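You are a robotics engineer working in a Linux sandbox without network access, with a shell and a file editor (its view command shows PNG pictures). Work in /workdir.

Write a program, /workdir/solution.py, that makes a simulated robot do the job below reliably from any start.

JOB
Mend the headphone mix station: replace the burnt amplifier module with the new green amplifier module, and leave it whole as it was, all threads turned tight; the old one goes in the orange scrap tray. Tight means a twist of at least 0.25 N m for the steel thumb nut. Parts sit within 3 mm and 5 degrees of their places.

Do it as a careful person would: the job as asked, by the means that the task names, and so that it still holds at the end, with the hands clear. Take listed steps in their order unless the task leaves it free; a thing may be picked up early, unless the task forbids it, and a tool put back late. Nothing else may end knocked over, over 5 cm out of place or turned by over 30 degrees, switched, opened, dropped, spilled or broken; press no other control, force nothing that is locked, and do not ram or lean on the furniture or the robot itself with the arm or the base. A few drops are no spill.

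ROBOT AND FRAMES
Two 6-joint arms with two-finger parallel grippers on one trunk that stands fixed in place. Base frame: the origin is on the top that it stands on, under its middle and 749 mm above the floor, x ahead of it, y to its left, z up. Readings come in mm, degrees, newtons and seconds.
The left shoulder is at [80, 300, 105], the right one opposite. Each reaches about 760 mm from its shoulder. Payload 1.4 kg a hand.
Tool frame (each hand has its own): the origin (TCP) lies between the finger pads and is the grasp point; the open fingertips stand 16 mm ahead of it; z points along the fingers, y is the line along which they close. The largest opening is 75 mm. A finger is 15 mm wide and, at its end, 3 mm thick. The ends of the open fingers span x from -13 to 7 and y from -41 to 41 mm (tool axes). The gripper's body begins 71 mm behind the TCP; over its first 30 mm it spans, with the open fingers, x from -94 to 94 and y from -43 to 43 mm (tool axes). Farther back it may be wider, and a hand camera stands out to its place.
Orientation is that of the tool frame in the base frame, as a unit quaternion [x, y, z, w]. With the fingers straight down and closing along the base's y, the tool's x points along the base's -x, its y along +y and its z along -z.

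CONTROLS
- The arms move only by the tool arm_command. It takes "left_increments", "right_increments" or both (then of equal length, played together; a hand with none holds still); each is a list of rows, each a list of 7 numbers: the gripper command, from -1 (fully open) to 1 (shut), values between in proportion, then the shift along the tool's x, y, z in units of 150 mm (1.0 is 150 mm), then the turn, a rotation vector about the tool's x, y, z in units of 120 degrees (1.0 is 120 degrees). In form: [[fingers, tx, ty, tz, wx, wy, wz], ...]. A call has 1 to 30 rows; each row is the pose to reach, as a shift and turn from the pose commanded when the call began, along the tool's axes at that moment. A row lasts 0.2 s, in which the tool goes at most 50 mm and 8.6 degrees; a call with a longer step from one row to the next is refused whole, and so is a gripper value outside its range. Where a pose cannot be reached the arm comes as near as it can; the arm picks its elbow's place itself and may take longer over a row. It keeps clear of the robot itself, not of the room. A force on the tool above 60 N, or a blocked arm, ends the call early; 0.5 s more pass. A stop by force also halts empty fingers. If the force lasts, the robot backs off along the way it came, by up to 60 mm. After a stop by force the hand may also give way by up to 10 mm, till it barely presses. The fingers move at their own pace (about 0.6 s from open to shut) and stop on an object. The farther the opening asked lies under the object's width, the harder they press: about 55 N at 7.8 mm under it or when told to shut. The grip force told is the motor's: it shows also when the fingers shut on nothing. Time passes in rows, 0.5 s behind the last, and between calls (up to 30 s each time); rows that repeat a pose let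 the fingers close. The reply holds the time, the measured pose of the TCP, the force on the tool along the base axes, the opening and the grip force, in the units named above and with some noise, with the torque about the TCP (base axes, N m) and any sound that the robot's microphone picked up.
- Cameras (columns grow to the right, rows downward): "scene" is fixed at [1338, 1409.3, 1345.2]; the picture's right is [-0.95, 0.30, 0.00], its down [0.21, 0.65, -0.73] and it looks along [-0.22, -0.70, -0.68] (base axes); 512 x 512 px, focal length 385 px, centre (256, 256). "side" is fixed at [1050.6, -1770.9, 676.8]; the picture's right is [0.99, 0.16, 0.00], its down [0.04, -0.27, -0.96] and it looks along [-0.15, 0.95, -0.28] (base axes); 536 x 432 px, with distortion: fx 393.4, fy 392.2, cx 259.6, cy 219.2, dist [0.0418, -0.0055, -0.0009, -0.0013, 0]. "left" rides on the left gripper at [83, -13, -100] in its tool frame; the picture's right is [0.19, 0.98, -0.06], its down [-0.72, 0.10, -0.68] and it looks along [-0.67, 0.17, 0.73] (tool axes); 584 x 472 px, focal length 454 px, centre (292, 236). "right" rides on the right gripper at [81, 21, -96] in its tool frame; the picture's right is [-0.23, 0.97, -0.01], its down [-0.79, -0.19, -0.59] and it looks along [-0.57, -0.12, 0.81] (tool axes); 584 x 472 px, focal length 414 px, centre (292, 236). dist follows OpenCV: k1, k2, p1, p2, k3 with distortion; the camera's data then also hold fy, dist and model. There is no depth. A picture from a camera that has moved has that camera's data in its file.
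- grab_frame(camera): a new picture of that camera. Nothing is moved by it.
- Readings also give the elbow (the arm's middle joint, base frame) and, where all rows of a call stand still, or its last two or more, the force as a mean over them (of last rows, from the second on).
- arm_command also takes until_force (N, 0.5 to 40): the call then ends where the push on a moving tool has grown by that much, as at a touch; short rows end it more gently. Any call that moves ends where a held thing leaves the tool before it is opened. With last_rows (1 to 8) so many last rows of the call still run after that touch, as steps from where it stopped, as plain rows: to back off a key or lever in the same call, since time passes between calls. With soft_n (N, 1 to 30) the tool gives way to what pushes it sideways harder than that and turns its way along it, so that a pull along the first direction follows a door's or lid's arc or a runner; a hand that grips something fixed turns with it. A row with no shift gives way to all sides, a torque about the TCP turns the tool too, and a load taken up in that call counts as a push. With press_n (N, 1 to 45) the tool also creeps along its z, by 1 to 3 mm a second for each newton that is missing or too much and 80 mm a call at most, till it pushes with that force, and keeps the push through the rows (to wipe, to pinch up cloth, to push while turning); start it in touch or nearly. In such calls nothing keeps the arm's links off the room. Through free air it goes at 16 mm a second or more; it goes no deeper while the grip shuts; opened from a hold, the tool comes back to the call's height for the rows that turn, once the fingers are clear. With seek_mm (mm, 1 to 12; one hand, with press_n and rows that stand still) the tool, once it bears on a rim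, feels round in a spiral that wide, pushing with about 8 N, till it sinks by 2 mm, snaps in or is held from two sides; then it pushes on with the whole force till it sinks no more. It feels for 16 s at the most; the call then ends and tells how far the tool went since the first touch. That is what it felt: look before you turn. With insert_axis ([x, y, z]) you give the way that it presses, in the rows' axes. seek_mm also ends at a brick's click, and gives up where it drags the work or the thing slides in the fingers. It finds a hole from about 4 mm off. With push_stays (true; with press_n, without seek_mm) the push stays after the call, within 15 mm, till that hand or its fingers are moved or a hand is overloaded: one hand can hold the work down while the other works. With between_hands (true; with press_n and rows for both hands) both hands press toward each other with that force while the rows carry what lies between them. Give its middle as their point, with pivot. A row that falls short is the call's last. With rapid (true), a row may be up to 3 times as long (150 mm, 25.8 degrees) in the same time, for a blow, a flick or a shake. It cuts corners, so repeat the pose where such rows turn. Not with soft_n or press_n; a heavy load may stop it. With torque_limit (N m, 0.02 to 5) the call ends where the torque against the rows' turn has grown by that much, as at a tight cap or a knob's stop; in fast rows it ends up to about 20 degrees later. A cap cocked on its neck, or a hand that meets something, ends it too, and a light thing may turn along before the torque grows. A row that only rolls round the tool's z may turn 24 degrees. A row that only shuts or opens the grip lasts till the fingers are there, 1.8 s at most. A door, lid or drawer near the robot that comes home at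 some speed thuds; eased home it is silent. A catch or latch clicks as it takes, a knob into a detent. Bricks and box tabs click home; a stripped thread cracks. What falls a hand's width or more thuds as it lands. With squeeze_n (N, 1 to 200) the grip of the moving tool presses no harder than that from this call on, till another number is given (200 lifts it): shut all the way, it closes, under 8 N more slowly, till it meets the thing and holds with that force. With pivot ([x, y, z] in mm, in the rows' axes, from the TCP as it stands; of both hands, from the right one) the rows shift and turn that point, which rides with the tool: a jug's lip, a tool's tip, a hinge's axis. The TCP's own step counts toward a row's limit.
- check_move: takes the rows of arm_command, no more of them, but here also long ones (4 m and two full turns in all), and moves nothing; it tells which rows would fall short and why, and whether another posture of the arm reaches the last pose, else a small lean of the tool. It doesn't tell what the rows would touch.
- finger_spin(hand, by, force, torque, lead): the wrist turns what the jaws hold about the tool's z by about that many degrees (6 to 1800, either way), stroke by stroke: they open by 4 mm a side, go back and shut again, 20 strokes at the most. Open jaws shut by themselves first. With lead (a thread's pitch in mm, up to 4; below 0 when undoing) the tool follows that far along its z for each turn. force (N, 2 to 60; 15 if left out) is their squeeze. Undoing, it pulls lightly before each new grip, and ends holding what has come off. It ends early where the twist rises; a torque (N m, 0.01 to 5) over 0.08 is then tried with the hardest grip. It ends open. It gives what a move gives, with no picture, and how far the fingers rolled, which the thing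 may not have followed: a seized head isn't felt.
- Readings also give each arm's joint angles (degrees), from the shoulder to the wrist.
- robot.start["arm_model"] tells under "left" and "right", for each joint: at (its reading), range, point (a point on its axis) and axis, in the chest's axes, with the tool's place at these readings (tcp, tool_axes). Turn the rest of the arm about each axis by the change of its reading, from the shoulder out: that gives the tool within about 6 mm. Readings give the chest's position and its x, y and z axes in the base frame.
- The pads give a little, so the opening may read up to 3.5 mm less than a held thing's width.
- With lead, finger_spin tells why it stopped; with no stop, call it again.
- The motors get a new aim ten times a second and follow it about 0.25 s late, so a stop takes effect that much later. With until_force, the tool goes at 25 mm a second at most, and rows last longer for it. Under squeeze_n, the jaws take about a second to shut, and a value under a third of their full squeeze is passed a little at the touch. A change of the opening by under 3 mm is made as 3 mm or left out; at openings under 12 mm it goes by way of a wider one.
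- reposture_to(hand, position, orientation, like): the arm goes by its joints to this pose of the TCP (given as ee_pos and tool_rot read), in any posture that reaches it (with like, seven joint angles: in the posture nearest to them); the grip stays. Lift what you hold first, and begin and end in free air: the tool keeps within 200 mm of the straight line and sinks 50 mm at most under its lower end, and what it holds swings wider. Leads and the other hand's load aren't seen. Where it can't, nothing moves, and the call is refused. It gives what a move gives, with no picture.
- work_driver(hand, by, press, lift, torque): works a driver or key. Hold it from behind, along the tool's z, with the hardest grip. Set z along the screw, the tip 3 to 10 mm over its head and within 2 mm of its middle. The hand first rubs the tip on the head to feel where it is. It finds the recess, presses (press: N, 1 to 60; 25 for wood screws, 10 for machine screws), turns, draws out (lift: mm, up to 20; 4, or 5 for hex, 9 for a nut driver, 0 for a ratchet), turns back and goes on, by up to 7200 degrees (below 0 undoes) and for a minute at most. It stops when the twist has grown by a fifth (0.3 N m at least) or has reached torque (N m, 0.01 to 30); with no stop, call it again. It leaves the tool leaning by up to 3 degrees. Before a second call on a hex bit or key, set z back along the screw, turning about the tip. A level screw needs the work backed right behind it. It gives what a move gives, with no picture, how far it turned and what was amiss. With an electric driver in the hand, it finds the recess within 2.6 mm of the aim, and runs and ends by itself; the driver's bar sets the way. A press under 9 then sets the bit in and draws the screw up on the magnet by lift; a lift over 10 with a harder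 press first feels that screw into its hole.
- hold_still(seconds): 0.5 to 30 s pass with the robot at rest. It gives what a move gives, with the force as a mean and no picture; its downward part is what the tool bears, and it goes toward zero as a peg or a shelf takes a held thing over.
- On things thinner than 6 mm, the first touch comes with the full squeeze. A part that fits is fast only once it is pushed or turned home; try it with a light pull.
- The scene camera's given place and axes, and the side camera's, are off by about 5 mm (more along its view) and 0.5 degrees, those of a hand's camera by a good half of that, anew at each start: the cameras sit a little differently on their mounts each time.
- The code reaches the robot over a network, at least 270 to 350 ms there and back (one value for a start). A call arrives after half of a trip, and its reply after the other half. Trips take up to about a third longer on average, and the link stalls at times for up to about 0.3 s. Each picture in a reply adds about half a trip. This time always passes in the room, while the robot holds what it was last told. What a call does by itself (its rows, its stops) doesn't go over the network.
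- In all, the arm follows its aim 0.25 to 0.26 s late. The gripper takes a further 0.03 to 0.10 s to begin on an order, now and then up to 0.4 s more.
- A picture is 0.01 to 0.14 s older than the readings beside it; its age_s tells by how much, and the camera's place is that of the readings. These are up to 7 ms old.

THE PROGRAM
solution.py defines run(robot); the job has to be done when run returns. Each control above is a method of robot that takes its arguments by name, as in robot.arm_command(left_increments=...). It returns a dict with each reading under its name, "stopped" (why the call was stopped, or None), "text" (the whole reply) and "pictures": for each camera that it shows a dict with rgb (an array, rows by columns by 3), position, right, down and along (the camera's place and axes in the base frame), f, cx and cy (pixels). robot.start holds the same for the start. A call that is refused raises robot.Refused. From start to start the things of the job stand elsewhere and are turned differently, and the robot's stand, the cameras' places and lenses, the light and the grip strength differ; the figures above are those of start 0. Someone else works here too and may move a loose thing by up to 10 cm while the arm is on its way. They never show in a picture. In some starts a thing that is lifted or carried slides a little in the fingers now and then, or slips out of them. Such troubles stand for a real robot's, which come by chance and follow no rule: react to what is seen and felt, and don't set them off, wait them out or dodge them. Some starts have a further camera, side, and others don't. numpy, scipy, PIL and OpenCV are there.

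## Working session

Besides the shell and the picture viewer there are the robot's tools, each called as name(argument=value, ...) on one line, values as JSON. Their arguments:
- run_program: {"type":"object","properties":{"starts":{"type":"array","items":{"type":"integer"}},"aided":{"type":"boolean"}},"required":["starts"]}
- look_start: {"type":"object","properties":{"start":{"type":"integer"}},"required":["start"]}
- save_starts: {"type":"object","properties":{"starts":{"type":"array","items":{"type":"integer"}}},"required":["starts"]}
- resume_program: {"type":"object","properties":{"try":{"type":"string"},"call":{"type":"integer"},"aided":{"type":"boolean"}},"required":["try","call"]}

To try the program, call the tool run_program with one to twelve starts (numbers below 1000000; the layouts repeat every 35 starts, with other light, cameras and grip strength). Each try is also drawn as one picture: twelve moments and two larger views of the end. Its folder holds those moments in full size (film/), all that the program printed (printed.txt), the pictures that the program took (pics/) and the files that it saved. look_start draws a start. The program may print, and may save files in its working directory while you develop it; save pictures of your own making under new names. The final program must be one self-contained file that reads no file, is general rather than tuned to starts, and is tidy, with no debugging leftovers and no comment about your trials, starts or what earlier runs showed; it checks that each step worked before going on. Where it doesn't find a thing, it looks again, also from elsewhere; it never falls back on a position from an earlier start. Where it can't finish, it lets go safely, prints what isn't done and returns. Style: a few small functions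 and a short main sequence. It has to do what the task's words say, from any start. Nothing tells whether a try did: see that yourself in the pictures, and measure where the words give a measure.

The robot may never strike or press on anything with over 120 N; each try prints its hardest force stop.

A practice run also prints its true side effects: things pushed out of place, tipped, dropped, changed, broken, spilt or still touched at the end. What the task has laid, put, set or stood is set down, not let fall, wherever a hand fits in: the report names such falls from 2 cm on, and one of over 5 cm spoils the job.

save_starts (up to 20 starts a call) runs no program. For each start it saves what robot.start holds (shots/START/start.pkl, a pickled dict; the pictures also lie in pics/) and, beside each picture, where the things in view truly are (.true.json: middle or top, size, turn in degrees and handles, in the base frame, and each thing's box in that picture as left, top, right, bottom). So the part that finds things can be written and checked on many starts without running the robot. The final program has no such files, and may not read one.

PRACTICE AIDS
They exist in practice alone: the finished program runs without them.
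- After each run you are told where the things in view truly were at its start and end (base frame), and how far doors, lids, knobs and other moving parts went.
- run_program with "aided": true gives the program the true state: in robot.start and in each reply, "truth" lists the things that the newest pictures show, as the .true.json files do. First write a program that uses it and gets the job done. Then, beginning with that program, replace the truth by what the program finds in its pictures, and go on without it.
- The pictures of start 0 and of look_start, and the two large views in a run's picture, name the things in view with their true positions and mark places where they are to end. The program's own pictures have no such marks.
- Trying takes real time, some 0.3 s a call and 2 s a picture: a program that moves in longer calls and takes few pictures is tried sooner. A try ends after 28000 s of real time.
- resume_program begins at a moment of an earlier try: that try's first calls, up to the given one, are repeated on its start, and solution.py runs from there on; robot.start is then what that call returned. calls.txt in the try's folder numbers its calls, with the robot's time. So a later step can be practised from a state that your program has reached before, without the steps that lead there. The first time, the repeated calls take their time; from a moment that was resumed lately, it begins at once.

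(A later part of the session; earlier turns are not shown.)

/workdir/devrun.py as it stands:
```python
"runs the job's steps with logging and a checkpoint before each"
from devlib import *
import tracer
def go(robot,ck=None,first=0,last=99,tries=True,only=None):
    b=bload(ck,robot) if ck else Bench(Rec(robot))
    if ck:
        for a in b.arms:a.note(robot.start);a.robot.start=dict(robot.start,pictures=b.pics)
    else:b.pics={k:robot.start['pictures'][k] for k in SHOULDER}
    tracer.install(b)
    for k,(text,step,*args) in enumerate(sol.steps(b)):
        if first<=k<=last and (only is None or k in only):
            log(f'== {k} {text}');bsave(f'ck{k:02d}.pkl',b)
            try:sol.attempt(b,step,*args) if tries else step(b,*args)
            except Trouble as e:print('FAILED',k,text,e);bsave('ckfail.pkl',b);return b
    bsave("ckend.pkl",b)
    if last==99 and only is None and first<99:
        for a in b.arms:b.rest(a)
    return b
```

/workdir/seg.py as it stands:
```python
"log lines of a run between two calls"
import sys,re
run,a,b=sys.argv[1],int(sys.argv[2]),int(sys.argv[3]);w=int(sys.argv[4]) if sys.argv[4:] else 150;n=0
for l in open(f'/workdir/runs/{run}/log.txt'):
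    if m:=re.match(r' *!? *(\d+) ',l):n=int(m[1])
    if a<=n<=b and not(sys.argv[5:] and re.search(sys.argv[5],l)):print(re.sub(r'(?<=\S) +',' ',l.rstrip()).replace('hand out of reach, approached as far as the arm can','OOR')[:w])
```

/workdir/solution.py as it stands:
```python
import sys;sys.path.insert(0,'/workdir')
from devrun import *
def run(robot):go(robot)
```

run_program(starts=[334,340,350,351,352,353,354,355])

```text
start 334: the program ran to its end; ended at 2008 s after 1137 calls; force stops 0; side effects: none; picture: runs/060_start334/film.png
truly, at the start (base frame, mm): mix station case middle [203.0, -107.0, 27.0], turned 92.0 degrees; mix station faceplate middle [203.0, -107.0, 50.0], turned 92.0 degrees; green amplifier module middle [337.0, 286.0, 19.0], turned 16.0 degrees; steel thumb nut middle [172.0, -194.0, 49.0], turned 92.0 degrees; red level knob middle [238.0, -189.0, 54.0], turned 92.0 degrees; yellow level knob middle [236.0, -147.0, 54.0], turned 92.0 degrees; green level knob middle [235.0, -105.0, 54.0], turned 92.0 degrees; blue level knob middle [233.0, -63.0, 54.0], turned 92.0 degrees; white level knob middle [231.0, -21.0, 54.0], turned 92.0 degrees; orange scrap tray top [210.0, 237.0, 11.0], turned 101.0 degrees; grey spares board middle [254.0, 232.0, 6.0], turned 93.0 degrees; orange scrap tray middle [210.0, 237.0, 18.0], turned 101.0 degrees; blue album cassette middle [256.0, -377.0, -265.0], turned -163.0 degrees; black stylus scale middle [321.0, 198.0, -289.0], turned 94.0 degrees; yellow kids t-shirt middle [50.0, 519.0, 30.0], its own corners (two of the hem, then the upper outer ends) [[129.0, 521.0, 0.0], [56.0, 515.0, -1.0], [4.0, 619.0, -1.0], [102.0, 440.0, -1.0]], the middle of its top edge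 [-33.0, 544.0, 3.0], 20% lying open; silver record weight middle [309.0, -136.0, -281.0], turned 91.0 degrees
truly, at the end (base frame, mm): mix station case middle [201.0, -106.0, 27.0], turned 92.0 degrees; mix station faceplate middle [201.0, -106.0, 50.0], turned 92.0 degrees; steel thumb nut middle [170.0, -194.0, 49.0], turned 95.0 degrees; steel thumb nut middle [165.0, -22.0, 49.0], turned 106.0 degrees; red level knob middle [236.0, -189.0, 54.0], turned 91.0 degrees; yellow level knob middle [235.0, -147.0, 54.0], turned 92.0 degrees; green level knob middle [233.0, -105.0, 54.0], turned 92.0 degrees; blue level knob middle [232.0, -63.0, 54.0], turned 91.0 degrees; white level knob middle [231.0, -22.0, 54.0], turned 93.0 degrees; orange scrap tray middle [210.0, 237.0, 18.0], turned 101.0 degrees; grey spares board middle [254.0, 232.0, 6.0], turned 93.0 degrees; yellow kids t-shirt middle [50.0, 519.0, 30.0], its own corners (two of the hem, then the upper outer ends) [[129.0, 521.0, 0.0], [56.0, 515.0, -1.0], [4.0, 619.0, -1.0], [102.0, 440.0, -1.0]], the middle of its top edge [-33.0, 544.0, 3.0], 20% lying open; pink polishing cloth middle [80.0, -604.0, 16.0], its own corners [[86.0, -716.0, -1.0], [73.0, -622.0, -1.0], [-7.0, -543.0, -1.0], [178.0, -593.0, -1.0]], 32% lying open

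start 340: the program ran to its end; ended at 1848 s after 1056 calls; force stops 0; side effects: none; picture: runs/060_start340/film.png
truly, at the start (base frame, mm): mix station case middle [192.0, -7.0, 28.0], turned 101.0 degrees; mix station faceplate middle [192.0, -7.0, 51.0], turned 101.0 degrees; green amplifier module middle [419.0, 303.0, 11.0], turned -13.0 degrees; steel thumb nut middle [175.0, -98.0, 50.0], turned 101.0 degrees; steel thumb nut middle [141.0, 71.0, 50.0], turned 101.0 degrees; red level knob middle [239.0, -83.0, 55.0], turned 101.0 degrees; yellow level knob middle [231.0, -42.0, 55.0], turned 101.0 degrees; green level knob middle [223.0, -1.0, 55.0], turned 101.0 degrees; blue level knob middle [215.0, 40.0, 55.0], turned 101.0 degrees; white level knob middle [207.0, 82.0, 55.0], turned 101.0 degrees; orange scrap tray top [307.0, 224.0, 12.0], turned 160.0 degrees; grey spares board middle [371.0, 215.0, 7.0], turned 67.0 degrees; orange scrap tray middle [307.0, 224.0, 19.0], turned 160.0 degrees; yellow kids t-shirt middle [141.0, 552.0, 31.0], its own corners (two of the hem, then the upper outer ends) [[221.0, 550.0, 1.0], [148.0, 547.0, 1.0], [101.0, 654.0, 0.0], [189.0, 471.0, 0.0]], the middle of its top edge [60.0, 582.0, 4.0], 20% lying open; pink polishing cloth middle [112.0, -571.0, 17.0], its own corners [[112.0, -684.0, 0.0], [103.0, -589.0, 0.0], [28.0, -505.0, 0.0], [210.0, -566.0, 0.0]], 32% lying open
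truly, at the end (base frame, mm): mix station case middle [185.0, -5.0, 28.0], turned 101.0 degrees; mix station faceplate middle [184.0, -6.0, 51.0], turned 101.0 degrees; steel thumb nut middle [167.0, -96.0, 50.0], turned -100.0 degrees; steel thumb nut middle [136.0, 73.0, 50.0], turned -39.0 degrees; red level knob middle [232.0, -82.0, 55.0], turned 100.0 degrees; yellow level knob middle [224.0, -41.0, 55.0], turned 100.0 degrees; green level knob middle [216.0, 0.0, 55.0], turned 101.0 degrees; blue level knob middle [208.0, 42.0, 55.0], turned 100.0 degrees; white level knob middle [201.0, 83.0, 55.0], turned 100.0 degrees; burnt amplifier module middle [308.0, 224.0, 24.0], turned 158.0 degrees; orange scrap tray top [307.0, 224.0, 12.0], turned 160.0 degrees; orange scrap tray middle [307.0, 224.0, 19.0], turned 160.0 degrees; grey spares board middle [371.0, 215.0, 7.0], turned 67.0 degrees; yellow kids t-shirt middle [141.0, 552.0, 31.0], its own corners (two of the hem, then the upper outer ends) [[221.0, 550.0, 1.0], [148.0, 547.0, 1.0], [101.0, 654.0, 0.0], [189.0, 471.0, 0.0]], the middle of its top edge [60.0, 582.0, 4.0], 20% lying open; pink polishing cloth middle [112.0, -571.0, 17.0], its own corners [[112.0, -684.0, 0.0], [103.0, -589.0, 0.0], [28.0, -505.0, 0.0], [210.0, -566.0, 0.0]], 32% lying open

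start 350: the program ran to its end; ended at 2331 s after 1316 calls; force stops 0; side effects: none; picture: runs/060_start350/film.png
truly, at the start (base frame, mm): mix station case middle [244.0, -215.0, 20.0], turned 85.0 degrees; mix station faceplate middle [244.0, -215.0, 42.0], turned 85.0 degrees; green amplifier module middle [336.0, 318.0, 12.0], turned 138.0 degrees; steel thumb nut middle [203.0, -298.0, 41.0], turned 85.0 degrees; steel thumb nut middle [218.0, -127.0, 41.0], turned 85.0 degrees; red level knob middle [269.0, -302.0, 46.0], turned 85.0 degrees; yellow level knob middle [273.0, -260.0, 46.0], turned 85.0 degrees; green level knob middle [276.0, -218.0, 46.0], turned 85.0 degrees; blue level knob middle [280.0, -176.0, 46.0], turned 85.0 degrees; white level knob middle [283.0, -134.0, 46.0], turned 85.0 degrees; orange scrap tray top [218.0, 227.0, 4.0], turned -89.0 degrees; grey spares board middle [255.0, 248.0, -1.0], turned 105.0 degrees; orange scrap tray middle [218.0, 227.0, 11.0], turned -89.0 degrees; pink polishing cloth middle [95.0, -600.0, 9.0], its own corners [[110.0, -711.0, -8.0], [89.0, -618.0, -9.0], [3.0, -545.0, -9.0], [192.0, -581.0, -9.0]], 32% lying open
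truly, at the end (base frame, mm): mix station case middle [248.0, -219.0, 20.0], turned 91.0 degrees; mix station faceplate middle [248.0, -220.0, 42.0], turned 92.0 degrees; steel thumb nut middle [216.0, -306.0, 41.0], turned 169.0 degrees; steel thumb nut middle [212.0, -134.0, 41.0], turned -94.0 degrees; red level knob middle [282.0, -303.0, 46.0], turned 92.0 degrees; yellow level knob middle [281.0, -261.0, 46.0], turned 91.0 degrees; green level knob middle [280.0, -219.0, 46.0], turned 91.0 degrees; blue level knob middle [279.0, -177.0, 46.0], turned 92.0 degrees; white level knob middle [278.0, -135.0, 46.0], turned 91.0 degrees; burnt amplifier module middle [218.0, 225.0, 16.0], turned 3.0 degrees; orange scrap tray top [218.0, 227.0, 4.0], turned -89.0 degrees; grey spares board middle [255.0, 248.0, -1.0], turned 105.0 degrees; orange scrap tray middle [218.0, 227.0, 11.0], turned -89.0 degrees; pink polishing cloth middle [95.0, -600.0, 9.0], its own corners [[110.0, -711.0, -8.0], [89.0, -618.0, -9.0], [3.0, -545.0, -9.0], [192.0, -581.0, -9.0]], 32% lying open; yellow kids t-shirt middle [-21.0, 518.0, 22.0], its own corners (two of the hem, then the upper outer ends) [[58.0, 526.0, -8.0], [-13.0, 515.0, -8.0], [-74.0, 615.0, -8.0], [37.0, 444.0, -8.0]], the middle of its top edge [-105.0, 537.0, -5.0], 20% lying open

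start 351: the program ran to its end; ended at 2102 s after 1105 calls; force stops 0; side effects: none; picture: runs/060_start351/film.png
truly, at the start (base frame, mm): mix station case middle [301.0, -195.0, 21.0], turned -93.0 degrees; mix station faceplate middle [301.0, -195.0, 44.0], turned -93.0 degrees; green amplifier module middle [2.0, -532.0, 7.0], turned 96.0 degrees; blue level knob middle [267.0, -235.0, 48.0], turned -93.0 degrees; white level knob middle [264.0, -277.0, 48.0], turned -93.0 degrees; orange scrap tray top [206.0, -527.0, 5.0], turned 15.0 degrees; pink polishing cloth middle [292.0, 290.0, 10.0], its own corners [[275.0, 401.0, -7.0], [298.0, 308.0, -7.0], [385.0, 237.0, -7.0], [196.0, 269.0, -7.0]], 32% lying open; care kit leaflet middle [631.0, 195.0, 227.0], turned -86.0 degrees; mix station leaflet middle [657.0, -246.0, 227.0], turned -88.0 degrees; orange scrap tray middle [206.0, -527.0, 12.0], turned 15.0 degrees; grey spares board middle [146.0, -541.0, 0.0], turned -84.0 degrees; white fan box left front ear middle [155.0, -447.0, -173.0], turned to -0.0 degrees (shut 90.0, open 0.0)
truly, at the end (base frame, mm): mix station case middle [296.0, -198.0, 21.0], turned -96.0 degrees; mix station faceplate middle [297.0, -199.0, 44.0], turned -96.0 degrees; green amplifier module middle [320.0, -201.0, 18.0], turned -95.0 degrees; steel thumb nut middle [339.0, -117.0, 43.0], turned -67.0 degrees; steel thumb nut middle [320.0, -288.0, 43.0], turned -74.0 degrees; yellow level knob middle [269.0, -153.0, 48.0], turned -97.0 degrees; blue level knob middle [260.0, -237.0, 48.0], turned -97.0 degrees; white level knob middle [255.0, -279.0, 48.0], turned -97.0 degrees; burnt amplifier module middle [205.0, -530.0, 17.0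], turned 46.0 degrees; orange scrap tray top [206.0, -527.0, 5.0], turned 15.0 degrees; pink polishing cloth middle [292.0, 290.0, 10.0], its own corners [[275.0, 401.0, -7.0], [298.0, 308.0, -7.0], [385.0, 237.0, -7.0], [196.0, 269.0, -7.0]], 32% lying open; orange scrap tray middle [206.0, -527.0, 12.0], turned 15.0 degrees; grey spares board middle [146.0, -541.0, 0.0], turned -84.0 degrees; care kit leaflet middle [631.0, 195.0, 227.0], turned -86.0 degrees; white fan box left front ear middle [155.0, -447.0, -173.0], turned to -0.0 degrees (shut 90.0, open 0.0); mix station leaflet middle [657.0, -246.0, 227.0], turned -88.0 degrees
truly, parts that move: white fan box left front ear turns from 90 (shut) to 0 (open) degrees: -0 at the start, -0 to -0 on the way, -0 at the end; white fan box front wall turns from 90 (shut) to 0 (open) degrees: -0 at the start, -0 to -0 on the way, -0 at the end; white fan box wall top turns from 90 (shut) to 0 (open) degrees: 0 at the start, 0 to 0 on the way, 0 at the end; white fan box inner wall turns from 90 (shut) to 0 (open) degrees: 0 at the start, 0 to 0 on the way, 0 at the end; white fan box right front ear turns from 90 (shut) to 0 (open) degrees: -0 at the start, -0 to -0 on the way, -0 at the end

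start 352: the program ran to its end; ended at 2038 s after 1119 calls; force stops 0; side effects: none; picture: runs/060_start352/film.png
truly, at the start (base frame, mm): mix station case middle [261.0, -26.0, 28.0], turned 89.0 degrees; mix station faceplate middle [261.0, -26.0, 50.0], turned 89.0 degrees; green amplifier module middle [412.0, 163.0, 11.0], turned 75.0 degrees; steel thumb nut middle [226.0, -112.0, 49.0], turned 89.0 degrees; steel thumb nut middle [228.0, 60.0, 49.0], turned 89.0 degrees; red level knob middle [292.0, -110.0, 54.0], turned 89.0 degrees; yellow level knob middle [293.0, -68.0, 54.0], turned 89.0 degrees; green level knob middle [293.0, -26.0, 54.0], turned 89.0 degrees; blue level knob middle [293.0, 16.0, 54.0], turned 89.0 degrees; white level knob middle [294.0, 58.0, 54.0], turned 89.0 degrees; orange scrap tray top [218.0, 222.0, 12.0], turned 174.0 degrees; grey spares board middle [281.0, 229.0, 7.0], turned 90.0 degrees; orange scrap tray middle [218.0, 222.0, 19.0], turned 174.0 degrees; yellow kids t-shirt middle [51.0, 535.0, 31.0], its own corners (two of the hem, then the upper outer ends) [[130.0, 537.0, 0.0], [58.0, 530.0, 0.0], [5.0, 635.0, 0.0], [103.0, 456.0, 0.0]], the middle of its top edge [-32.0, 560.0, 4.0], 20% lying open; pink polishing cloth middle [84.0, -589.0, 17.0], its own corners [[90.0, -701.0, 0.0], [76.0, -606.0, 0.0], [-3.0, -527.0, 0.0], [182.0, -577.0, 0.0]], 32% lying open
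truly, at the end (base frame, mm): mix station case middle [251.0, -20.0, 28.0], turned 82.0 degrees; mix station faceplate middle [251.0, -19.0, 50.0], turned 82.0 degrees; steel thumb nut middle [206.0, -100.0, 49.0], turned -93.0 degrees; steel thumb nut middle [229.0, 70.0, 49.0], turned -173.0 degrees; red level knob middle [272.0, -107.0, 54.0], turned 83.0 degrees; yellow level knob middle [278.0, -66.0, 54.0], turned 83.0 degrees; green level knob middle [283.0, -24.0, 54.0], turned 83.0 degrees; blue level knob middle [289.0, 18.0, 54.0], turned 83.0 degrees; white level knob middle [294.0, 59.0, 54.0], turned 82.0 degrees; burnt amplifier module middle [218.0, 223.0, 24.0], turned 174.0 degrees; orange scrap tray top [218.0, 222.0, 12.0], turned 174.0 degrees; orange scrap tray middle [218.0, 222.0, 19.0], turned 174.0 degrees; grey spares board middle [281.0, 229.0, 7.0], turned 90.0 degrees; yellow kids t-shirt middle [51.0, 535.0, 31.0], its own corners (two of the hem, then the upper outer ends) [[130.0, 537.0, 0.0], [58.0, 530.0, 0.0], [5.0, 635.0, 0.0], [103.0, 456.0, 0.0]], the middle of its top edge [-32.0, 560.0, 4.0], 20% lying open; pink polishing cloth middle [84.0, -589.0, 17.0], its own corners [[90.0, -701.0, 0.0], [76.0, -606.0, 0.0], [-3.0, -527.0, 0.0], [182.0, -577.0, 0.0]], 32% lying open

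start 353: the program ran to its end; ended at 1893 s after 1069 calls; force stops 0; side effects: none; picture: runs/060_start353/film.png
truly, at the start (base frame, mm): mix station case middle [295.0, -134.0, 23.0], turned 121.0 degrees; mix station faceplate middle [295.0, -134.0, 45.0], turned 121.0 degrees; green amplifier module middle [396.0, 252.0, 15.0], turned -133.0 degrees; steel thumb nut middle [310.0, -225.0, 44.0], turned 121.0 degrees; steel thumb nut middle [221.0, -78.0, 44.0], turned 121.0 degrees; red level knob middle [366.0, -189.0, 49.0], turned 121.0 degrees; yellow level knob middle [344.0, -153.0, 49.0], turned 121.0 degrees; green level knob middle [322.0, -117.0, 49.0], turned 121.0 degrees; blue level knob middle [300.0, -81.0, 49.0], turned 121.0 degrees; white level knob middle [278.0, -45.0, 49.0], turned 121.0 degrees; orange scrap tray top [256.0, 215.0, 7.0], turned 105.0 degrees; grey spares board middle [305.0, 215.0, 2.0], turned 86.0 degrees; orange scrap tray middle [256.0, 215.0, 14.0], turned 105.0 degrees; black stylus scale middle [326.0, 219.0, -293.0], turned 95.0 degrees; pink polishing cloth middle [101.0, -588.0, 12.0], its own corners [[109.0, -700.0, -5.0], [93.0, -606.0, -6.0], [12.0, -528.0, -6.0], [199.0, -575.0, -6.0]], 32% lying open; yellow kids t-shirt middle [48.0, 534.0, 25.0], its own corners (two of the hem, then the upper outer ends) [[128.0, 538.0, -5.0], [55.0, 530.0, -5.0], [1.0, 634.0, -5.0], [102.0, 457.0, -5.0]], the middle of its top edge [-35.0, 558.0, -2.0], 20% lying open
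truly, at the end (base frame, mm): mix station case middle [293.0, -134.0, 23.0], turned 121.0 degrees; mix station faceplate middle [292.0, -134.0, 45.0], turned 121.0 degrees; steel thumb nut middle [308.0, -225.0, 44.0], turned 124.0 degrees; steel thumb nut middle [219.0, -78.0, 44.0], turned -102.0 degrees; red level knob middle [364.0, -190.0, 49.0], turned 122.0 degrees; yellow level knob middle [342.0, -154.0, 49.0], turned 120.0 degrees; green level knob middle [320.0, -118.0, 49.0], turned 119.0 degrees; blue level knob middle [299.0, -82.0, 49.0], turned 121.0 degrees; white level knob middle [277.0, -46.0, 49.0], turned 121.0 degrees; burnt amplifier module middle [255.0, 216.0, 19.0], turned 135.0 degrees; orange scrap tray top [257.0, 215.0, 7.0], turned 105.0 degrees; orange scrap tray middle [257.0, 215.0, 14.0], turned 105.0 degrees; grey spares board middle [305.0, 215.0, 2.0], turned 86.0 degrees; yellow kids t-shirt middle [48.0, 534.0, 25.0], its own corners (two of the hem, then the upper outer ends) [[128.0, 538.0, -5.0], [55.0, 530.0, -5.0], [1.0, 634.0, -5.0], [102.0, 457.0, -5.0]], the middle of its top edge [-35.0, 558.0, -2.0], 20% lying open; pink polishing cloth middle [101.0, -588.0, 12.0], its own corners [[109.0, -700.0, -5.0], [93.0, -606.0, -6.0], [12.0, -528.0, -6.0], [199.0, -575.0, -6.0]], 32% lying open

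start 354: the program ran to its end; ended at 2019 s after 1136 calls; force stops 0; side effects: none; picture: runs/060_start354/film.png
truly, at the start (base frame, mm): mix station case middle [327.0, -43.0, 23.0], turned 89.0 degrees; mix station faceplate middle [327.0, -43.0, 45.0], turned 89.0 degrees; green amplifier module middle [362.0, 171.0, 6.0], turned 97.0 degrees; red level knob middle [358.0, -127.0, 49.0], turned 89.0 degrees; yellow level knob middle [359.0, -85.0, 49.0], turned 89.0 degrees; blue level knob middle [360.0, -1.0, 49.0], turned 89.0 degrees; white level knob middle [360.0, 41.0, 49.0], turned 89.0 degrees; orange scrap tray top [237.0, 220.0, 7.0], turned 180.0 degrees; grey spares board middle [268.0, 232.0, 2.0], turned 106.0 degrees; orange scrap tray middle [237.0, 220.0, 14.0], turned 180.0 degrees; white fan box inner wall middle [355.0, 196.0, -172.0], turned to 0.0 degrees (shut 90.0, open 0.0); white fan box front wall middle [304.0, 202.0, -172.0], turned to -0.0 degrees (shut 90.0, open 0.0); brown goods board middle [258.0, 432.0, -169.0], turned 88.0 degrees; yellow kids t-shirt middle [87.0, 515.0, 25.0], its own corners (two of the hem, then the upper outer ends) [[166.0, 510.0, -5.0], [94.0, 510.0, -5.0], [50.0, 618.0, -5.0], [133.0, 432.0, -5.0]], the middle of its top edge [7.0, 547.0, -2.0], 20% lying open; blue album cassette middle [237.0, -292.0, -269.0], turned 173.0 degrees; blue album cassette middle [242.0, -248.0, -269.0], turned 172.0 degrees
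truly, at the end (base frame, mm): mix station case middle [328.0, -43.0, 23.0], turned 89.0 degrees; mix station faceplate middle [328.0, -44.0, 45.0], turned 90.0 degrees; green amplifier module middle [304.0, -43.0, 19.0], turned 90.0 degrees; steel thumb nut middle [293.0, -129.0, 44.0], turned 100.0 degrees; steel thumb nut middle [295.0, 43.0, 44.0], turned 119.0 degrees; red level knob middle [359.0, -127.0, 49.0], turned 89.0 degrees; yellow level knob middle [359.0, -85.0, 49.0], turned 90.0 degrees; green level knob middle [360.0, -43.0, 49.0], turned 89.0 degrees; blue level knob middle [360.0, -1.0, 49.0], turned 90.0 degrees; white level knob middle [361.0, 41.0, 49.0], turned 90.0 degrees; burnt amplifier module middle [239.0, 218.0, 19.0], turned 4.0 degrees; orange scrap tray top [237.0, 221.0, 7.0], turned 180.0 degrees; orange scrap tray middle [237.0, 221.0, 14.0], turned 180.0 degrees; grey spares board middle [268.0, 232.0, 2.0], turned 106.0 degrees; yellow kids t-shirt middle [87.0, 515.0, 25.0], its own corners (two of the hem, then the upper outer ends) [[166.0, 510.0, -5.0], [94.0, 510.0, -5.0], [50.0, 618.0, -5.0], [133.0, 432.0, -5.0]], the middle of its top edge [7.0, 547.0, -2.0], 20% lying open; brown goods board middle [258.0, 432.0, -169.0], turned 88.0 degrees
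truly, parts that move: white fan box inner wall turns from 90 (shut) to 0 (open) degrees: 0 at the start, 0 to 0 on the way, 0 at the end; white fan box front wall turns from 90 (shut) to 0 (open) degrees: -0 at the start, -0 to -0 on the way, -0 at the end

start 355: the program ran to its end; ended at 2216 s after 1202 calls; force stops 0; side effects: none; picture: runs/060_start355/film.png
truly, at the start (base frame, mm): mix station case middle [339.0, -200.0, 26.0], turned 58.0 degrees; mix station faceplate middle [339.0, -200.0, 49.0], turned 58.0 degrees; green amplifier module middle [424.0, 338.0, 9.0], turned -111.0 degrees; steel thumb nut middle [264.0, -255.0, 48.0], turned 58.0 degrees; steel thumb nut middle [356.0, -110.0, 48.0], turned 58.0 degrees; red level knob middle [321.0, -288.0, 53.0], turned 58.0 degrees; yellow level knob middle [343.0, -253.0, 53.0], turned 58.0 degrees; green level knob middle [366.0, -217.0, 53.0], turned 58.0 degrees; blue level knob middle [388.0, -182.0, 53.0], turned 58.0 degrees; white level knob middle [411.0, -146.0, 53.0], turned 58.0 degrees; orange scrap tray top [295.0, 280.0, 10.0], turned -109.0 degrees; orange scrap tray middle [295.0, 280.0, 17.0], turned -109.0 degrees; grey spares board middle [313.0, 250.0, 5.0], turned 87.0 degrees; pink polishing cloth middle [216.0, -587.0, 15.0], its own corners [[234.0, -697.0, -2.0], [210.0, -605.0, -2.0], [122.0, -536.0, -2.0], [312.0, -565.0, -2.0]], 32% lying open; black stylus scale middle [364.0, 238.0, -290.0], turned 100.0 degrees; yellow kids t-shirt middle [57.0, 526.0, 29.0], its own corners (two of the hem, then the upper outer ends) [[136.0, 537.0, -1.0], [65.0, 522.0, -2.0], [0.0, 620.0, -2.0], [118.0, 454.0, -2.0]], the middle of its top edge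 [-28.0, 542.0, 2.0], 20% lying open
truly, at the end (base frame, mm): mix station case middle [338.0, -200.0, 26.0], turned 58.0 degrees; mix station faceplate middle [338.0, -200.0, 49.0], turned 59.0 degrees; green amplifier module middle [317.0, -187.0, 22.0], turned 58.0 degrees; steel thumb nut middle [263.0, -255.0, 48.0], turned 168.0 degrees; steel thumb nut middle [354.0, -109.0, 48.0], turned -78.0 degrees; red level knob middle [321.0, -288.0, 53.0], turned 58.0 degrees; yellow level knob middle [343.0, -253.0, 53.0], turned 59.0 degrees; green level knob middle [365.0, -217.0, 53.0], turned 60.0 degrees; blue level knob middle [387.0, -182.0, 53.0], turned 60.0 degrees; white level knob middle [409.0, -146.0, 53.0], turned 58.0 degrees; burnt amplifier module middle [296.0, 284.0, 22.0], turned -168.0 degrees; orange scrap tray top [295.0, 280.0, 10.0], turned -109.0 degrees; orange scrap tray middle [295.0, 280.0, 17.0], turned -109.0 degrees; grey spares board middle [313.0, 250.0, 5.0], turned 87.0 degrees; pink polishing cloth middle [216.0, -587.0, 15.0], its own corners [[234.0, -697.0, -2.0], [210.0, -605.0, -2.0], [122.0, -536.0, -2.0], [312.0, -565.0, -2.0]], 32% lying open; yellow kids t-shirt middle [57.0, 526.0, 29.0], its own corners (two of the hem, then the upper outer ends) [[136.0, 537.0, -1.0], [65.0, 522.0, -2.0], [0.0, 620.0, -2.0], [118.0, 454.0, -2.0]], the middle of its top edge [-28.0, 542.0, 2.0], 20% lying open
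```

```bash
cd /workdir && cp sol.py solution.py && python sm.py 060 | cut -c1-420; cat sm.py | head -40
```

```text
### 060_start334 
0: 260s @0 | 1: 63s @109 | 2: 60s @150 | 3: 64s @191 | 4: 66s @231 | 5: 65s @274 | 6: 248s @315 | 7: 206s @451 | 8: 35s @547 | 9: 115s @573 | 10: 57s td1 @647 s0.75 0.25 | 11: 71s td1 @683 | 12: 245s td1 @739 !849 T s-0.58 -2.91 | 13: 205s td1 @857 !940 T s0.06 -1.84 | 14: 59s td1 @948 s-0.68 -1.02 | 15: 49s td1 @995 s-0.13 -0.13 | 16: 43s td1 @1034 s-0.16 0.07 | 17: 47s td1 @1065 s-0.09 -0.59 | 18: 39s td1 @1103 s0.
### 060_start340 
0: 248s @0 | 1: 68s @105 | 2: 65s @148 | 3: 70s @188 | 4: 58s @231 | 5: 65s @271 | 6: 188s @314 | 7: 193s @408 | 8: 34s @506 | 9: 79s @532 | 10: 84s td4 @581 s0.97 -0.21 | 11: 52s td1 @651 | 12: 204s td1 @691 !782 T s0.34 7.33 | 13: 214s td1 @790 !876 T s0.35 3.63 | 14: 47s td1 @884 s-0.26 -0.47 | 15: 52s td1 @917 s0.20 -1.20 | 16: 43s td1 @960 s0.06 0.04 | 17: 38s td1 @993 s0.31 -0.04 | 18: 37s td1 @1022 s0.06 -0.22
### 060_start350 
0: 279s @0 | 1: 71s @115 | 2: 66s @160 | 3: 73s @205 | 4: 66s @252 | 5: 76s @295 | 6: 338s @342 | 7: 209s @534 | 8: 35s @637 | 9: 116s @663 | 10: 123s td1 @736 X756 the new module has slid in the fingers; s1.19 0.29 | 11: 56s td1 @825 | 12: 350s td1 @864 !1027 T s-0.88 10.10 | 13: 244s td1 @1035 !1131 T s-0.25 0.62 | 14: 44s td1 @1139 s-1.11 -0.00 | 15: 56s td1 @1172 s-0.16 -0.29 | 16: 38s td1 @1218 s0.06 -0.33 | 17:
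### 060_start351 
0: 271s @0 | 1: 76s @110 | 2: 68s @152 | 3: 61s @193 | 4: 62s @232 | 5: 60s @271 | 6: 222s @308 | 7: 214s @410 | 8: 39s @514 | 9: 89s @542 | 10: 174s td1 @593 X597 the new module is not where it was; s1.32 0.18 | 11: 53s td1 @703 | 12: 250s td1 @739 !835 T s0.78 -4.96 | 13: 226s td1 @843 !930 T s-1.43 -12.53 | 14: 57s td1 @938 s1.50 1.15 | 15: 42s td1 @978 s1.20 -1.47 | 16: 43s td1 @1008 s-0.68 0.41 | 17: 46s td1 @10
### 060_start352 
0: 270s @0 | 1: 68s @111 | 2: 55s @152 | 3: 61s @189 | 4: 63s @227 | 5: 59s @267 | 6: 203s @304 | 7: 208s @403 | 8: 46s @506 | 9: 120s @537 | 10: 95s td1 @611 s0.74 -0.60 | 11: 57s td1 @673 | 12: 222s td1 @716 !810 T s0.63 -1.76 | 13: 281s td1 @818 !837 stopped in row 7 (left hand): the held thing left the tool; the commanded; X837 the left arm was stopped: stopped in row 7 (left hand): the held thing; !945 T s1.20 4
### 060_start353 
0: 252s @0 | 1: 69s @107 | 2: 64s @150 | 3: 63s @193 | 4: 72s @233 | 5: 63s @278 | 6: 204s @317 | 7: 209s @422 | 8: 33s @525 | 9: 102s @552 | 10: 77s td2 @623 s0.66 0.53 | 11: 54s td1 @679 | 12: 204s td1 @722 !807 T s1.30 8.44 | 13: 207s td1 @815 !898 T s1.12 -4.40 | 14: 53s td1 @906 s-0.05 0.49 | 15: 38s td1 @944 s-0.52 -0.44 | 16: 39s td1 @972 s-1.26 -1.69 | 17: 43s td1 @1003 s1.40 -0.34 | 18: 37s td1 @1034 s0.66 -
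### 060_start354 
0: 255s @0 | 1: 68s @103 | 2: 54s @144 | 3: 53s @181 | 4: 70s @217 | 5: 65s @260 | 6: 189s @302 | 7: 203s @396 | 8: 43s @498 | 9: 103s @526 | 10: 63s td1 @592 s0.43 0.86 | 11: 54s td1 @642 | 12: 201s td1 @682 !771 T s-1.58 8.27 | 13: 217s td1 @779 !872 T s0.86 2.42 | 14: 145s td1 @880 X888 the red knob is not where it was; s-1.34 -0.16 | 15: 52s td1 @962 s0.70 0.45 | 16: 52s td1 @1000 s0.70 0.09 | 17: 53s td1 @1042 s
### 060_start355 
0: 287s @0 | 1: 69s @125 | 2: 71s @167 | 3: 66s @213 | 4: 63s @255 | 5: 76s @294 | 6: 281s @335 !425 stopped in row 1 (right hand): the held thing left the tool; the commande; X425 the right arm was stopped: stopped in row 1 (right hand): the held thi; X444 the left thumb nut is on its seat; | 7: 215s @476 | 8: 35s @574 | 9: 118s @600 | 10: 102s td1 @671 s1.20 -0.86 | 11: 53s td1 @742 | 12: 304s td1 @784 !800 stopped
"summary of runs' logs: step times, troubles, sounds"
import sys,re,glob
for d in sorted(glob.glob(f'/workdir/runs/{sys.argv[1]}*')):
    print('###',d.split('/')[-1],open(d+'/printed.txt').read().strip()[-300:]);L=open(d+'/log.txt').read().split('\n');t=0;row=None;rows=[]
    for l in L:
        if l.startswith('=='):row=[l.split()[1],t,0,[]];rows.append(row)
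        elif m:=re.match(r' *(\d+) t(\d+) >',l):
            t=int(m[2])
            if not row[3]:row[1]=t;row[3].append('@'+m[1])
        elif m:=re.match(r' *(\d+) x \w+: (.*)',l):
            if not any(m[2][:70] in e and m[1] in e for e in row[3]):row[3].append(f'X{m[1]} {m[2][:70]};')
        elif m:=re.match(r' *! (\d+) (.*)',l):
            if not re.fullmatch(r"\['heard: (pop|snap)'\]",m[2]):row[3].append(f'!{m[1]} '+('T' if 'torque grew' in m[2] else re.sub(r'hand out of reach.*?\(','',m[2])[2:75]+';'))
        elif ' touch_down ' in l:row[2]+=1
        elif m:=re.search(r'(seat_error).*= (\S+ \S+|)',l):row[3].append(m[1][0]+re.sub(' +',' ',m[2].strip()))
    print(' | '.join(f'{r[0]}: {n[1]-r[1]}s'+(f' td{r[2]}' if r[2] else '')+' '+' '.join(r[3][:9]+['...']*(len(r[3])>9)) for r,n in zip(rows,rows[1:]+[[0,t]])))
```

```bash
cd /workdir && python sm.py 060 | tr '|' '\n' | grep -E "###|X[0-9]|td[3-9]" | cut -c1-330; ls runs/060*/ckend.pkl | wc -l; python seg.py 060_start352 818 870 150 'sight|trim' | head -50; python seg.py 060_start355 405 476 150 'sight|trim' | head -60
```

```text
### 060_start334 
### 060_start340 
 10: 84s td4 @581 s0.97 -0.21 
### 060_start350 
 10: 123s td1 @736 X756 the new module has slid in the fingers; s1.19 0.29 
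### 060_start351 
 10: 174s td1 @593 X597 the new module is not where it was; s1.32 0.18 
### 060_start352 
 13: 281s td1 @818 !837 stopped in row 7 (left hand): the held thing left the tool; the commanded; X837 the left arm was stopped: stopped in row 7 (left hand): the held thing; !945 T s1.20 4.92 
### 060_start353 
### 060_start354 
 14: 145s td1 @880 X888 the red knob is not where it was; s-1.34 -0.16 
### 060_start355 
 6: 281s @335 !425 stopped in row 1 (right hand): the held thing left the tool; the commande; X425 the right arm was stopped: stopped in row 1 (right hand): the held thi; X444 the left thumb nut is on its seat; 
 12: 304s td1 @784 !800 stopped in row 4 (right hand): the held thing left the tool; the commande; X800 the right arm was stopped: stopped in row 4 (right hand): the held thi; !925 T s-0.95 -10.99 
8
   818 seat_error left thumb nut (211.9 -109.8 42.2 y82.3 t0.2) = 0.63 -1.76 2.57 0.18
  818 sits_right right left thumb nut 1.80 = True
== 13 screw the right thumb nut tight
818 t1527 > screw_on right thumb nut
 818 t1527 > start_thread right thumb nut
  818 t1527 > fetch right thumb nut
   818 t1527 > pick_up right thumb nut
    818 plan_pick right thumb nut = left (0.0 0.0 20.5 y0.0 t180.0)
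    818 t1527 > take left right thumb nut (0.0 0.0 20.5 y0.0 t180.0)
     820 anchor right = False [ 0.09 0.07 -0.23 0.15 0.24 0.02]
     823 anchor left = False [-0.02 -0.11 -0.04 -0.06 0.13 -0.11]
      826 track right thumb nut (174.3 114.6 -2.3 y-137.8 t0.2) = M0.86/56 (173.8 112.0 -0.9 y-137.8 t0.4)
     826 locate right thumb nut = True (173.8 112.0 -0.9 y-137.8 t0.4)
      829 track right thumb nut (173.8 112.0 -0.9 y-137.8 t0.4) = M0.94/61 (173.0 111.4 -1.2 y-137.8 t0.4)
     829 locate right thumb nut = True (173.0 111.4 -1.2 y-137.8 t0.4)
     832 check_hand left = M0.91/31 (173.5 111.0 -1.0 y-137.8 t0.6) [ 0.21 0.15 20.95 -0.4 -0.25 14.87] w23.5
    835 check_hand left = M1.00/34 (174.4 111.3 21.9 y-137.7 t0.7) [ 0.21 0.15 20.95 -0.4 -0.25 14.87] w23.5
   835 pick_up right thumb nut = left
  835 fetch right thumb nut = left
  835 plan_turning right thumb nut left -0.19 = left -0.19 115 325
   ! 837 ['stopped in row 7 (left hand): the held thing left the tool; the commanded pose is now the measured one']
  837 x start_thread: the left arm was stopped: stopped in row 7 (left hand): the held thing left the tool; the commanded pose is now the measured one
 837 x screw_on: the left arm was stopped: stopped in row 7 (left hand): the held thing left the tool; the commanded pose is now the measured one
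837 t1558 > recover
 840 t1562 > find_station
  841 anchor left = False [ 0.19 -0.26 -0.01 -0.09 -0.04 0.05]
844 t1570 > screw_on right thumb nut
 844 t1570 > start_thread right thumb nut
  844 t1570 > fetch right thumb nut
   844 t1570 > pick_up right thumb nut
    844 t1570 > find right thumb nut
      847 anchor right = False [-0.09 0.21 -0.1 -0.04 0.12 -0.06]
      850 track right thumb nut (173.2 114.1 -1.2 y-63.2 t2.5) = M0.81/52 (175.5 116.6 -3.3 y-63.7 t1.3)
      850 detect_near right thumb nut (173.2 114.1 -1.2 y-63.2 t2.5) = M0.81/52 (175.5 117.0 -3.2 y150.1 t0.8)
      850 track right thumb nut (175.5 116.6 -3.3 y-63.7 t1.3) = M0.84/54 (173.6 117.2 1.5 y-71.4 t1.0)
      850 track right thumb nut (175.5 117.0 -3.2 y150.1 t0.8) = M0.86/55 (173.7 117.5 1.1 y142.9 t0.7)
      853 track right thumb nut (173.2 114.1 -1.2 y-63.2 t2.5) = M0.91/59 (173.3 116.5 -1.4 y-59.0 t1.1)
      853 detect_near right thumb nut (173.2 114.1 -1.2 y-63.2 t2.5) = M0.92/59 (173.4 116.9 -1.7 y100.1 t0.4)
      853 track right thumb nut (175.5 116.6 -3.3 y-63.7 t1.3) = M0.84/54 (173.6 117.2 1.5 y-71.4 t1.0)
      853 track right thumb nut (175.5 116.6 -3.3 y-63.7 t1.3) = M0.91/59 (173.4 116.7 -1.6 y-63.5 t0.8)
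      853 track right thumb nut (175.5 117.0 -3.2 y150.1 t0.8) = M0.86/55 (173.7 117.5 1.1 y142.9 t0.7)
      853 track right thumb nut (175.5 117.0 -3.2 y150.1 t0.8) = M0.92/60 (173.7 117.2 -2.3 y150.0 t0.6)
      853 track right thumb nut (173.3 116.5 -1.4 y-59.0 t1.1) = M0.86/55 (175.3 116.7 -2.9 y-59.0 t0.8)
      853 track right thumb nut (173.3 116.5 -1.4 y-59.0 t1.1) = M0.92/60 (173.4 116.7 -1.6 y-58.9 t0.6)
      853 track right thumb nut (173.4 116.9 -1.7 y100.1 t0.4) = M0.84/54 (175.1 116.9 -2.6 y100.1 t0.5)
      853 track right thumb nut (173.4 116.9 -1.7 y100.1 t0.4) = M0.92/60 (173.5 117.0 -2.0 y91.6 t0.6)
     853 confirm right thumb nut (173.2 114.1 -1.2 y-63.2 t2.5) = True
    853 plan_pick right thumb nut = left (0.0 0.0 20.5 y0.0 t180.0)
    853 t1586 > take left right thumb nut (0.0 0.0 20.5 y0.0 t180.0)
      859 track right thumb nut (173.7 117.2 -2.3 y150.0 t0.6) = M0.92/60 (173.1 114.5 -1.2 y149.3 t0.2)
 405 stroke right left thumb nut 200 410 14 = F[ 3.3 -1.9 2.1] w24.7 seat[ -0.61 -0.8 6.99 -0.29 -0.3 -150.75] j6 -0.78
 406 push right -4 [ 22.96 -11.12 127.6 65.12 -1.56 -85.7 ] = F[ 0.7 -2.3 -7. ] w24.7 seat[ -1.13 -0.02 7.36 -0.42 -0.06 -151. ]
 407 push right 0 [ 22.96 -11.12 127.6 65.12 -1.56 -85.7 ] = F[ 0.5 -0.6 1.2] w24.7 seat[ -0.27 -0.64 6.99 -0.28 -0.23 -151. ]
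 408 stroke right left thumb nut 410 200 23 = F[2.2 0.8 0.2] w36.7 seat[ 1.19 -0.27 6.17 -0.15 0.03 0.6 ] j6 0.58
 411 stroke right left thumb nut 200 410 14 = F[2.4 0.7 2.7] w24.0 seat[ 0.4 0.12 6.84 0.53 0.02 -150.72] j6 -0.56
 412 push right -4 [ 22.75 -11.31 127.67 64.98 -2.16 -85.7 ] = F[ 2.8 -0.1 -4.3] w24.0 seat[ 0. 0.39 7.13 0.57 0.08 -150.77]
 413 push right 0 [ 22.75 -11.31 127.67 64.98 -2.16 -85.7 ] = F[ 1.6 -0.3 -0.5] w24.0 seat[ 0.34 0.01 6.84 0.49 -0.08 -150.8 ]
 414 stroke right left thumb nut 410 200 23 = F[2.7 0.3 2. ] w37.0 seat[ 1.09 -0.1 6.57 -0.12 -0.35 0.31] j6 0.58
 418 stroke right left thumb nut 200 410 14 = F[1.8 0. 1.2] w23.6 seat[ 0.2 -0.34 6.33 0.2 0.36 -150.57] j6 -0.46
 419 push right -4 [ 22.65 -10.95 127.51 65.15 -2.16 -85.81] = F[ 0.6 -0.8 -2.7] w23.6 seat[ 0.6 -0.2 9.56 0.45 -0.17 -150.58]
 420 push right -7 [ 22.65 -10.95 127.51 65.15 -2.16 -85.81] = F[-1.1 -0.4 -2.1] w23.6 seat[ -0.1 0.23 13.56 0.44 -0.08 -150.54]
 423 check_hand right = M0.17/7 (265.7 -250.6 74.0 y-91.1 t0.8) [ -0.02 -0.01 20.51 0.15 0.03 -160. ] w24.4
423 unscrew left thumb nut = M0.17/7 (265.7 -250.6 74.0 y-91.1 t0.8) cpu11
423 t821 > pick_up left thumb nut
423 pick_up left thumb nut = right
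423 t821 > park right
 423 plan_spot right left thumb nut (-0.0 -0.0 20.5 y-160.0 t179.9) = (243.3 -425.4 1.5 y-152.1 t0.0) 299.18
   ! 425 ['stopped in row 1 (right hand): the held thing left the tool; the commanded pose is now the measured one']
 425 x park: the right arm was stopped: stopped in row 1 (right hand): the held thing left the tool; the commanded pose is now the measured one
425 t823 > recover
 427 t825 > find_station
  428 anchor right = False [-0.07 -0.04 -0.24 0.19 -0.17 -0.09]
  431 anchor left = False [-0.16 0.47 -0.46 0.37 -0.12 -0.3 ]
434 t840 > pick_up left thumb nut
 434 t840 > find left thumb nut
   441 track left thumb nut (266.3 -251.4 1.5 y-91.3 t0.6) = M0.00/0 (253.6 -242.2 17.0 y-91.3 t0.6)
   441 detect_near left thumb nut (266.3 -251.4 1.5 y-91.3 t0.6) = M0.00/0 (257.2 -243.4 15.3 y130.4 t180.0)
   444 track left thumb nut (266.3 -251.4 1.5 y-91.3 t0.6) = M0.95/61 (265.9 -251.3 48.4 y-91.2 t0.6)
   444 detect_near left thumb nut (266.3 -251.4 1.5 y-91.3 t0.6) = M0.00/0 (271.9 -225.2 23.7 y-50.2 t180.0)
   444 track left thumb nut (265.9 -251.3 48.4 y-91.2 t0.6) = M0.97/38 (264.6 -251.7 49.0 y-91.2 t0.5)
   444 track left thumb nut (265.9 -251.3 48.4 y-91.2 t0.6) = M0.95/61 (265.8 -251.3 48.4 y-91.3 t0.6)
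  444 confirm left thumb nut (266.3 -251.4 1.5 y-91.3 t0.6) = True cpu2
  444 x find: the left thumb nut is on its seat
 444 x pick_up: the left thumb nut is on its seat
444 t864 > recover
 446 t867 > find_station
449 t872 > unscrew left thumb nut
 449 plan_turning left thumb nut left right 0 -12 12 = right 0 215 425
 449 t872 > take right left thumb nut (0.0 0.0 20.5 y0.0 t180.0)
  458 check_hand right = M1.00/40 (266.2 -250.0 48.8 y59.0 t0.6) [ -1.42 0.45 18.47 -0.03 0.55 -14.99] w24.7
 459 push right -4 [ 16.82 -2.8 121.4 62.8 -1.41 -27.5 ] = F[-0.4 -1.2 -3.5] w24.7 seat[ 0.34 0.76 5.04 -0.05 -0.42 -0.03]
 460 push right 0 [ 16.82 -2.8 121.4 62.8 -1.41 -27.5 ] = F[-1.5 -0.2 -1.6] w24.7 seat[ 1.43 0.08 4.38 -0.11 -0.69 -0.09]
 461 stroke right left thumb nut 345 425 14 = F[0.8 1.2 1.6] w24.7 seat[ 1.11 0.43 4.3 -0.18 -0.35 79.84] j6 -0.58
 462 push right -4 [ 22.99 -14.07 130.88 64.24 -1.49 -101.01] = F[-0.6 0.1 -1.7] w24.7 seat[ 0.62 1.29 7.62 -0.49 -0.45 79.94]
 463 push right -7 [ 22.99 -14.07 130.88 64.24 -1.49 -101.01] = F[ 0.1 -0.4 -4.1] w24.7 seat[ 1.73 1.1 11.03 -0.59 -0.48 80.06]
 466 check_hand right = M0.97/39 (265.8 -248.9 70.9 y139.1 t0.7) [ -1.14 0.39 18.12 -0.06 0.53 -14.99] w24.7
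466 unscrew left thumb nut = M0.97/39 (265.8 -248.9 70.9 y139.1 t0.7)
466 t899 > pick_up left thumb nut
466 pick_up left thumb nut = right
466 t899 > park right
 466 plan_spot right left thumb nut (-1.1 0.4 18.1 y12.3 t179.5) = (251.5 -419.8 1.4 y80.1 t0.0) 299.18
 469 check_hand right = M1.00/40 (251.6 -418.2 25.7 y80.8 t0.2) [ -1.14 0.39 18.12 -0.06 0.53 -14.99] w24.7
 469 t905 > set_down right (251.5 -419.8 1.4 y80.1 t0.0)
  471 t908 > let_go right
   476 track left thumb nut (252.2 -418.3 0.9 y80.4 t0.3) = M0.91/58 (252.0 -417.8 1.0 y80.3 t0.3)
  476 locate left thumb nut = True (252.0 -417.8 1.0 y80.3 t0.3)
== 7 take off the right thumb nut
476 t913 > unscrew right thumb nut
 476 t913 > loosen right thumb nut
  476 plan_hold right thumb nut = right (-0.3 -0.3 20.7 y-135.0 t178.1) (-25.1 64.2 7.5 y-32.9 t109.3) 61.55 cpu16
```

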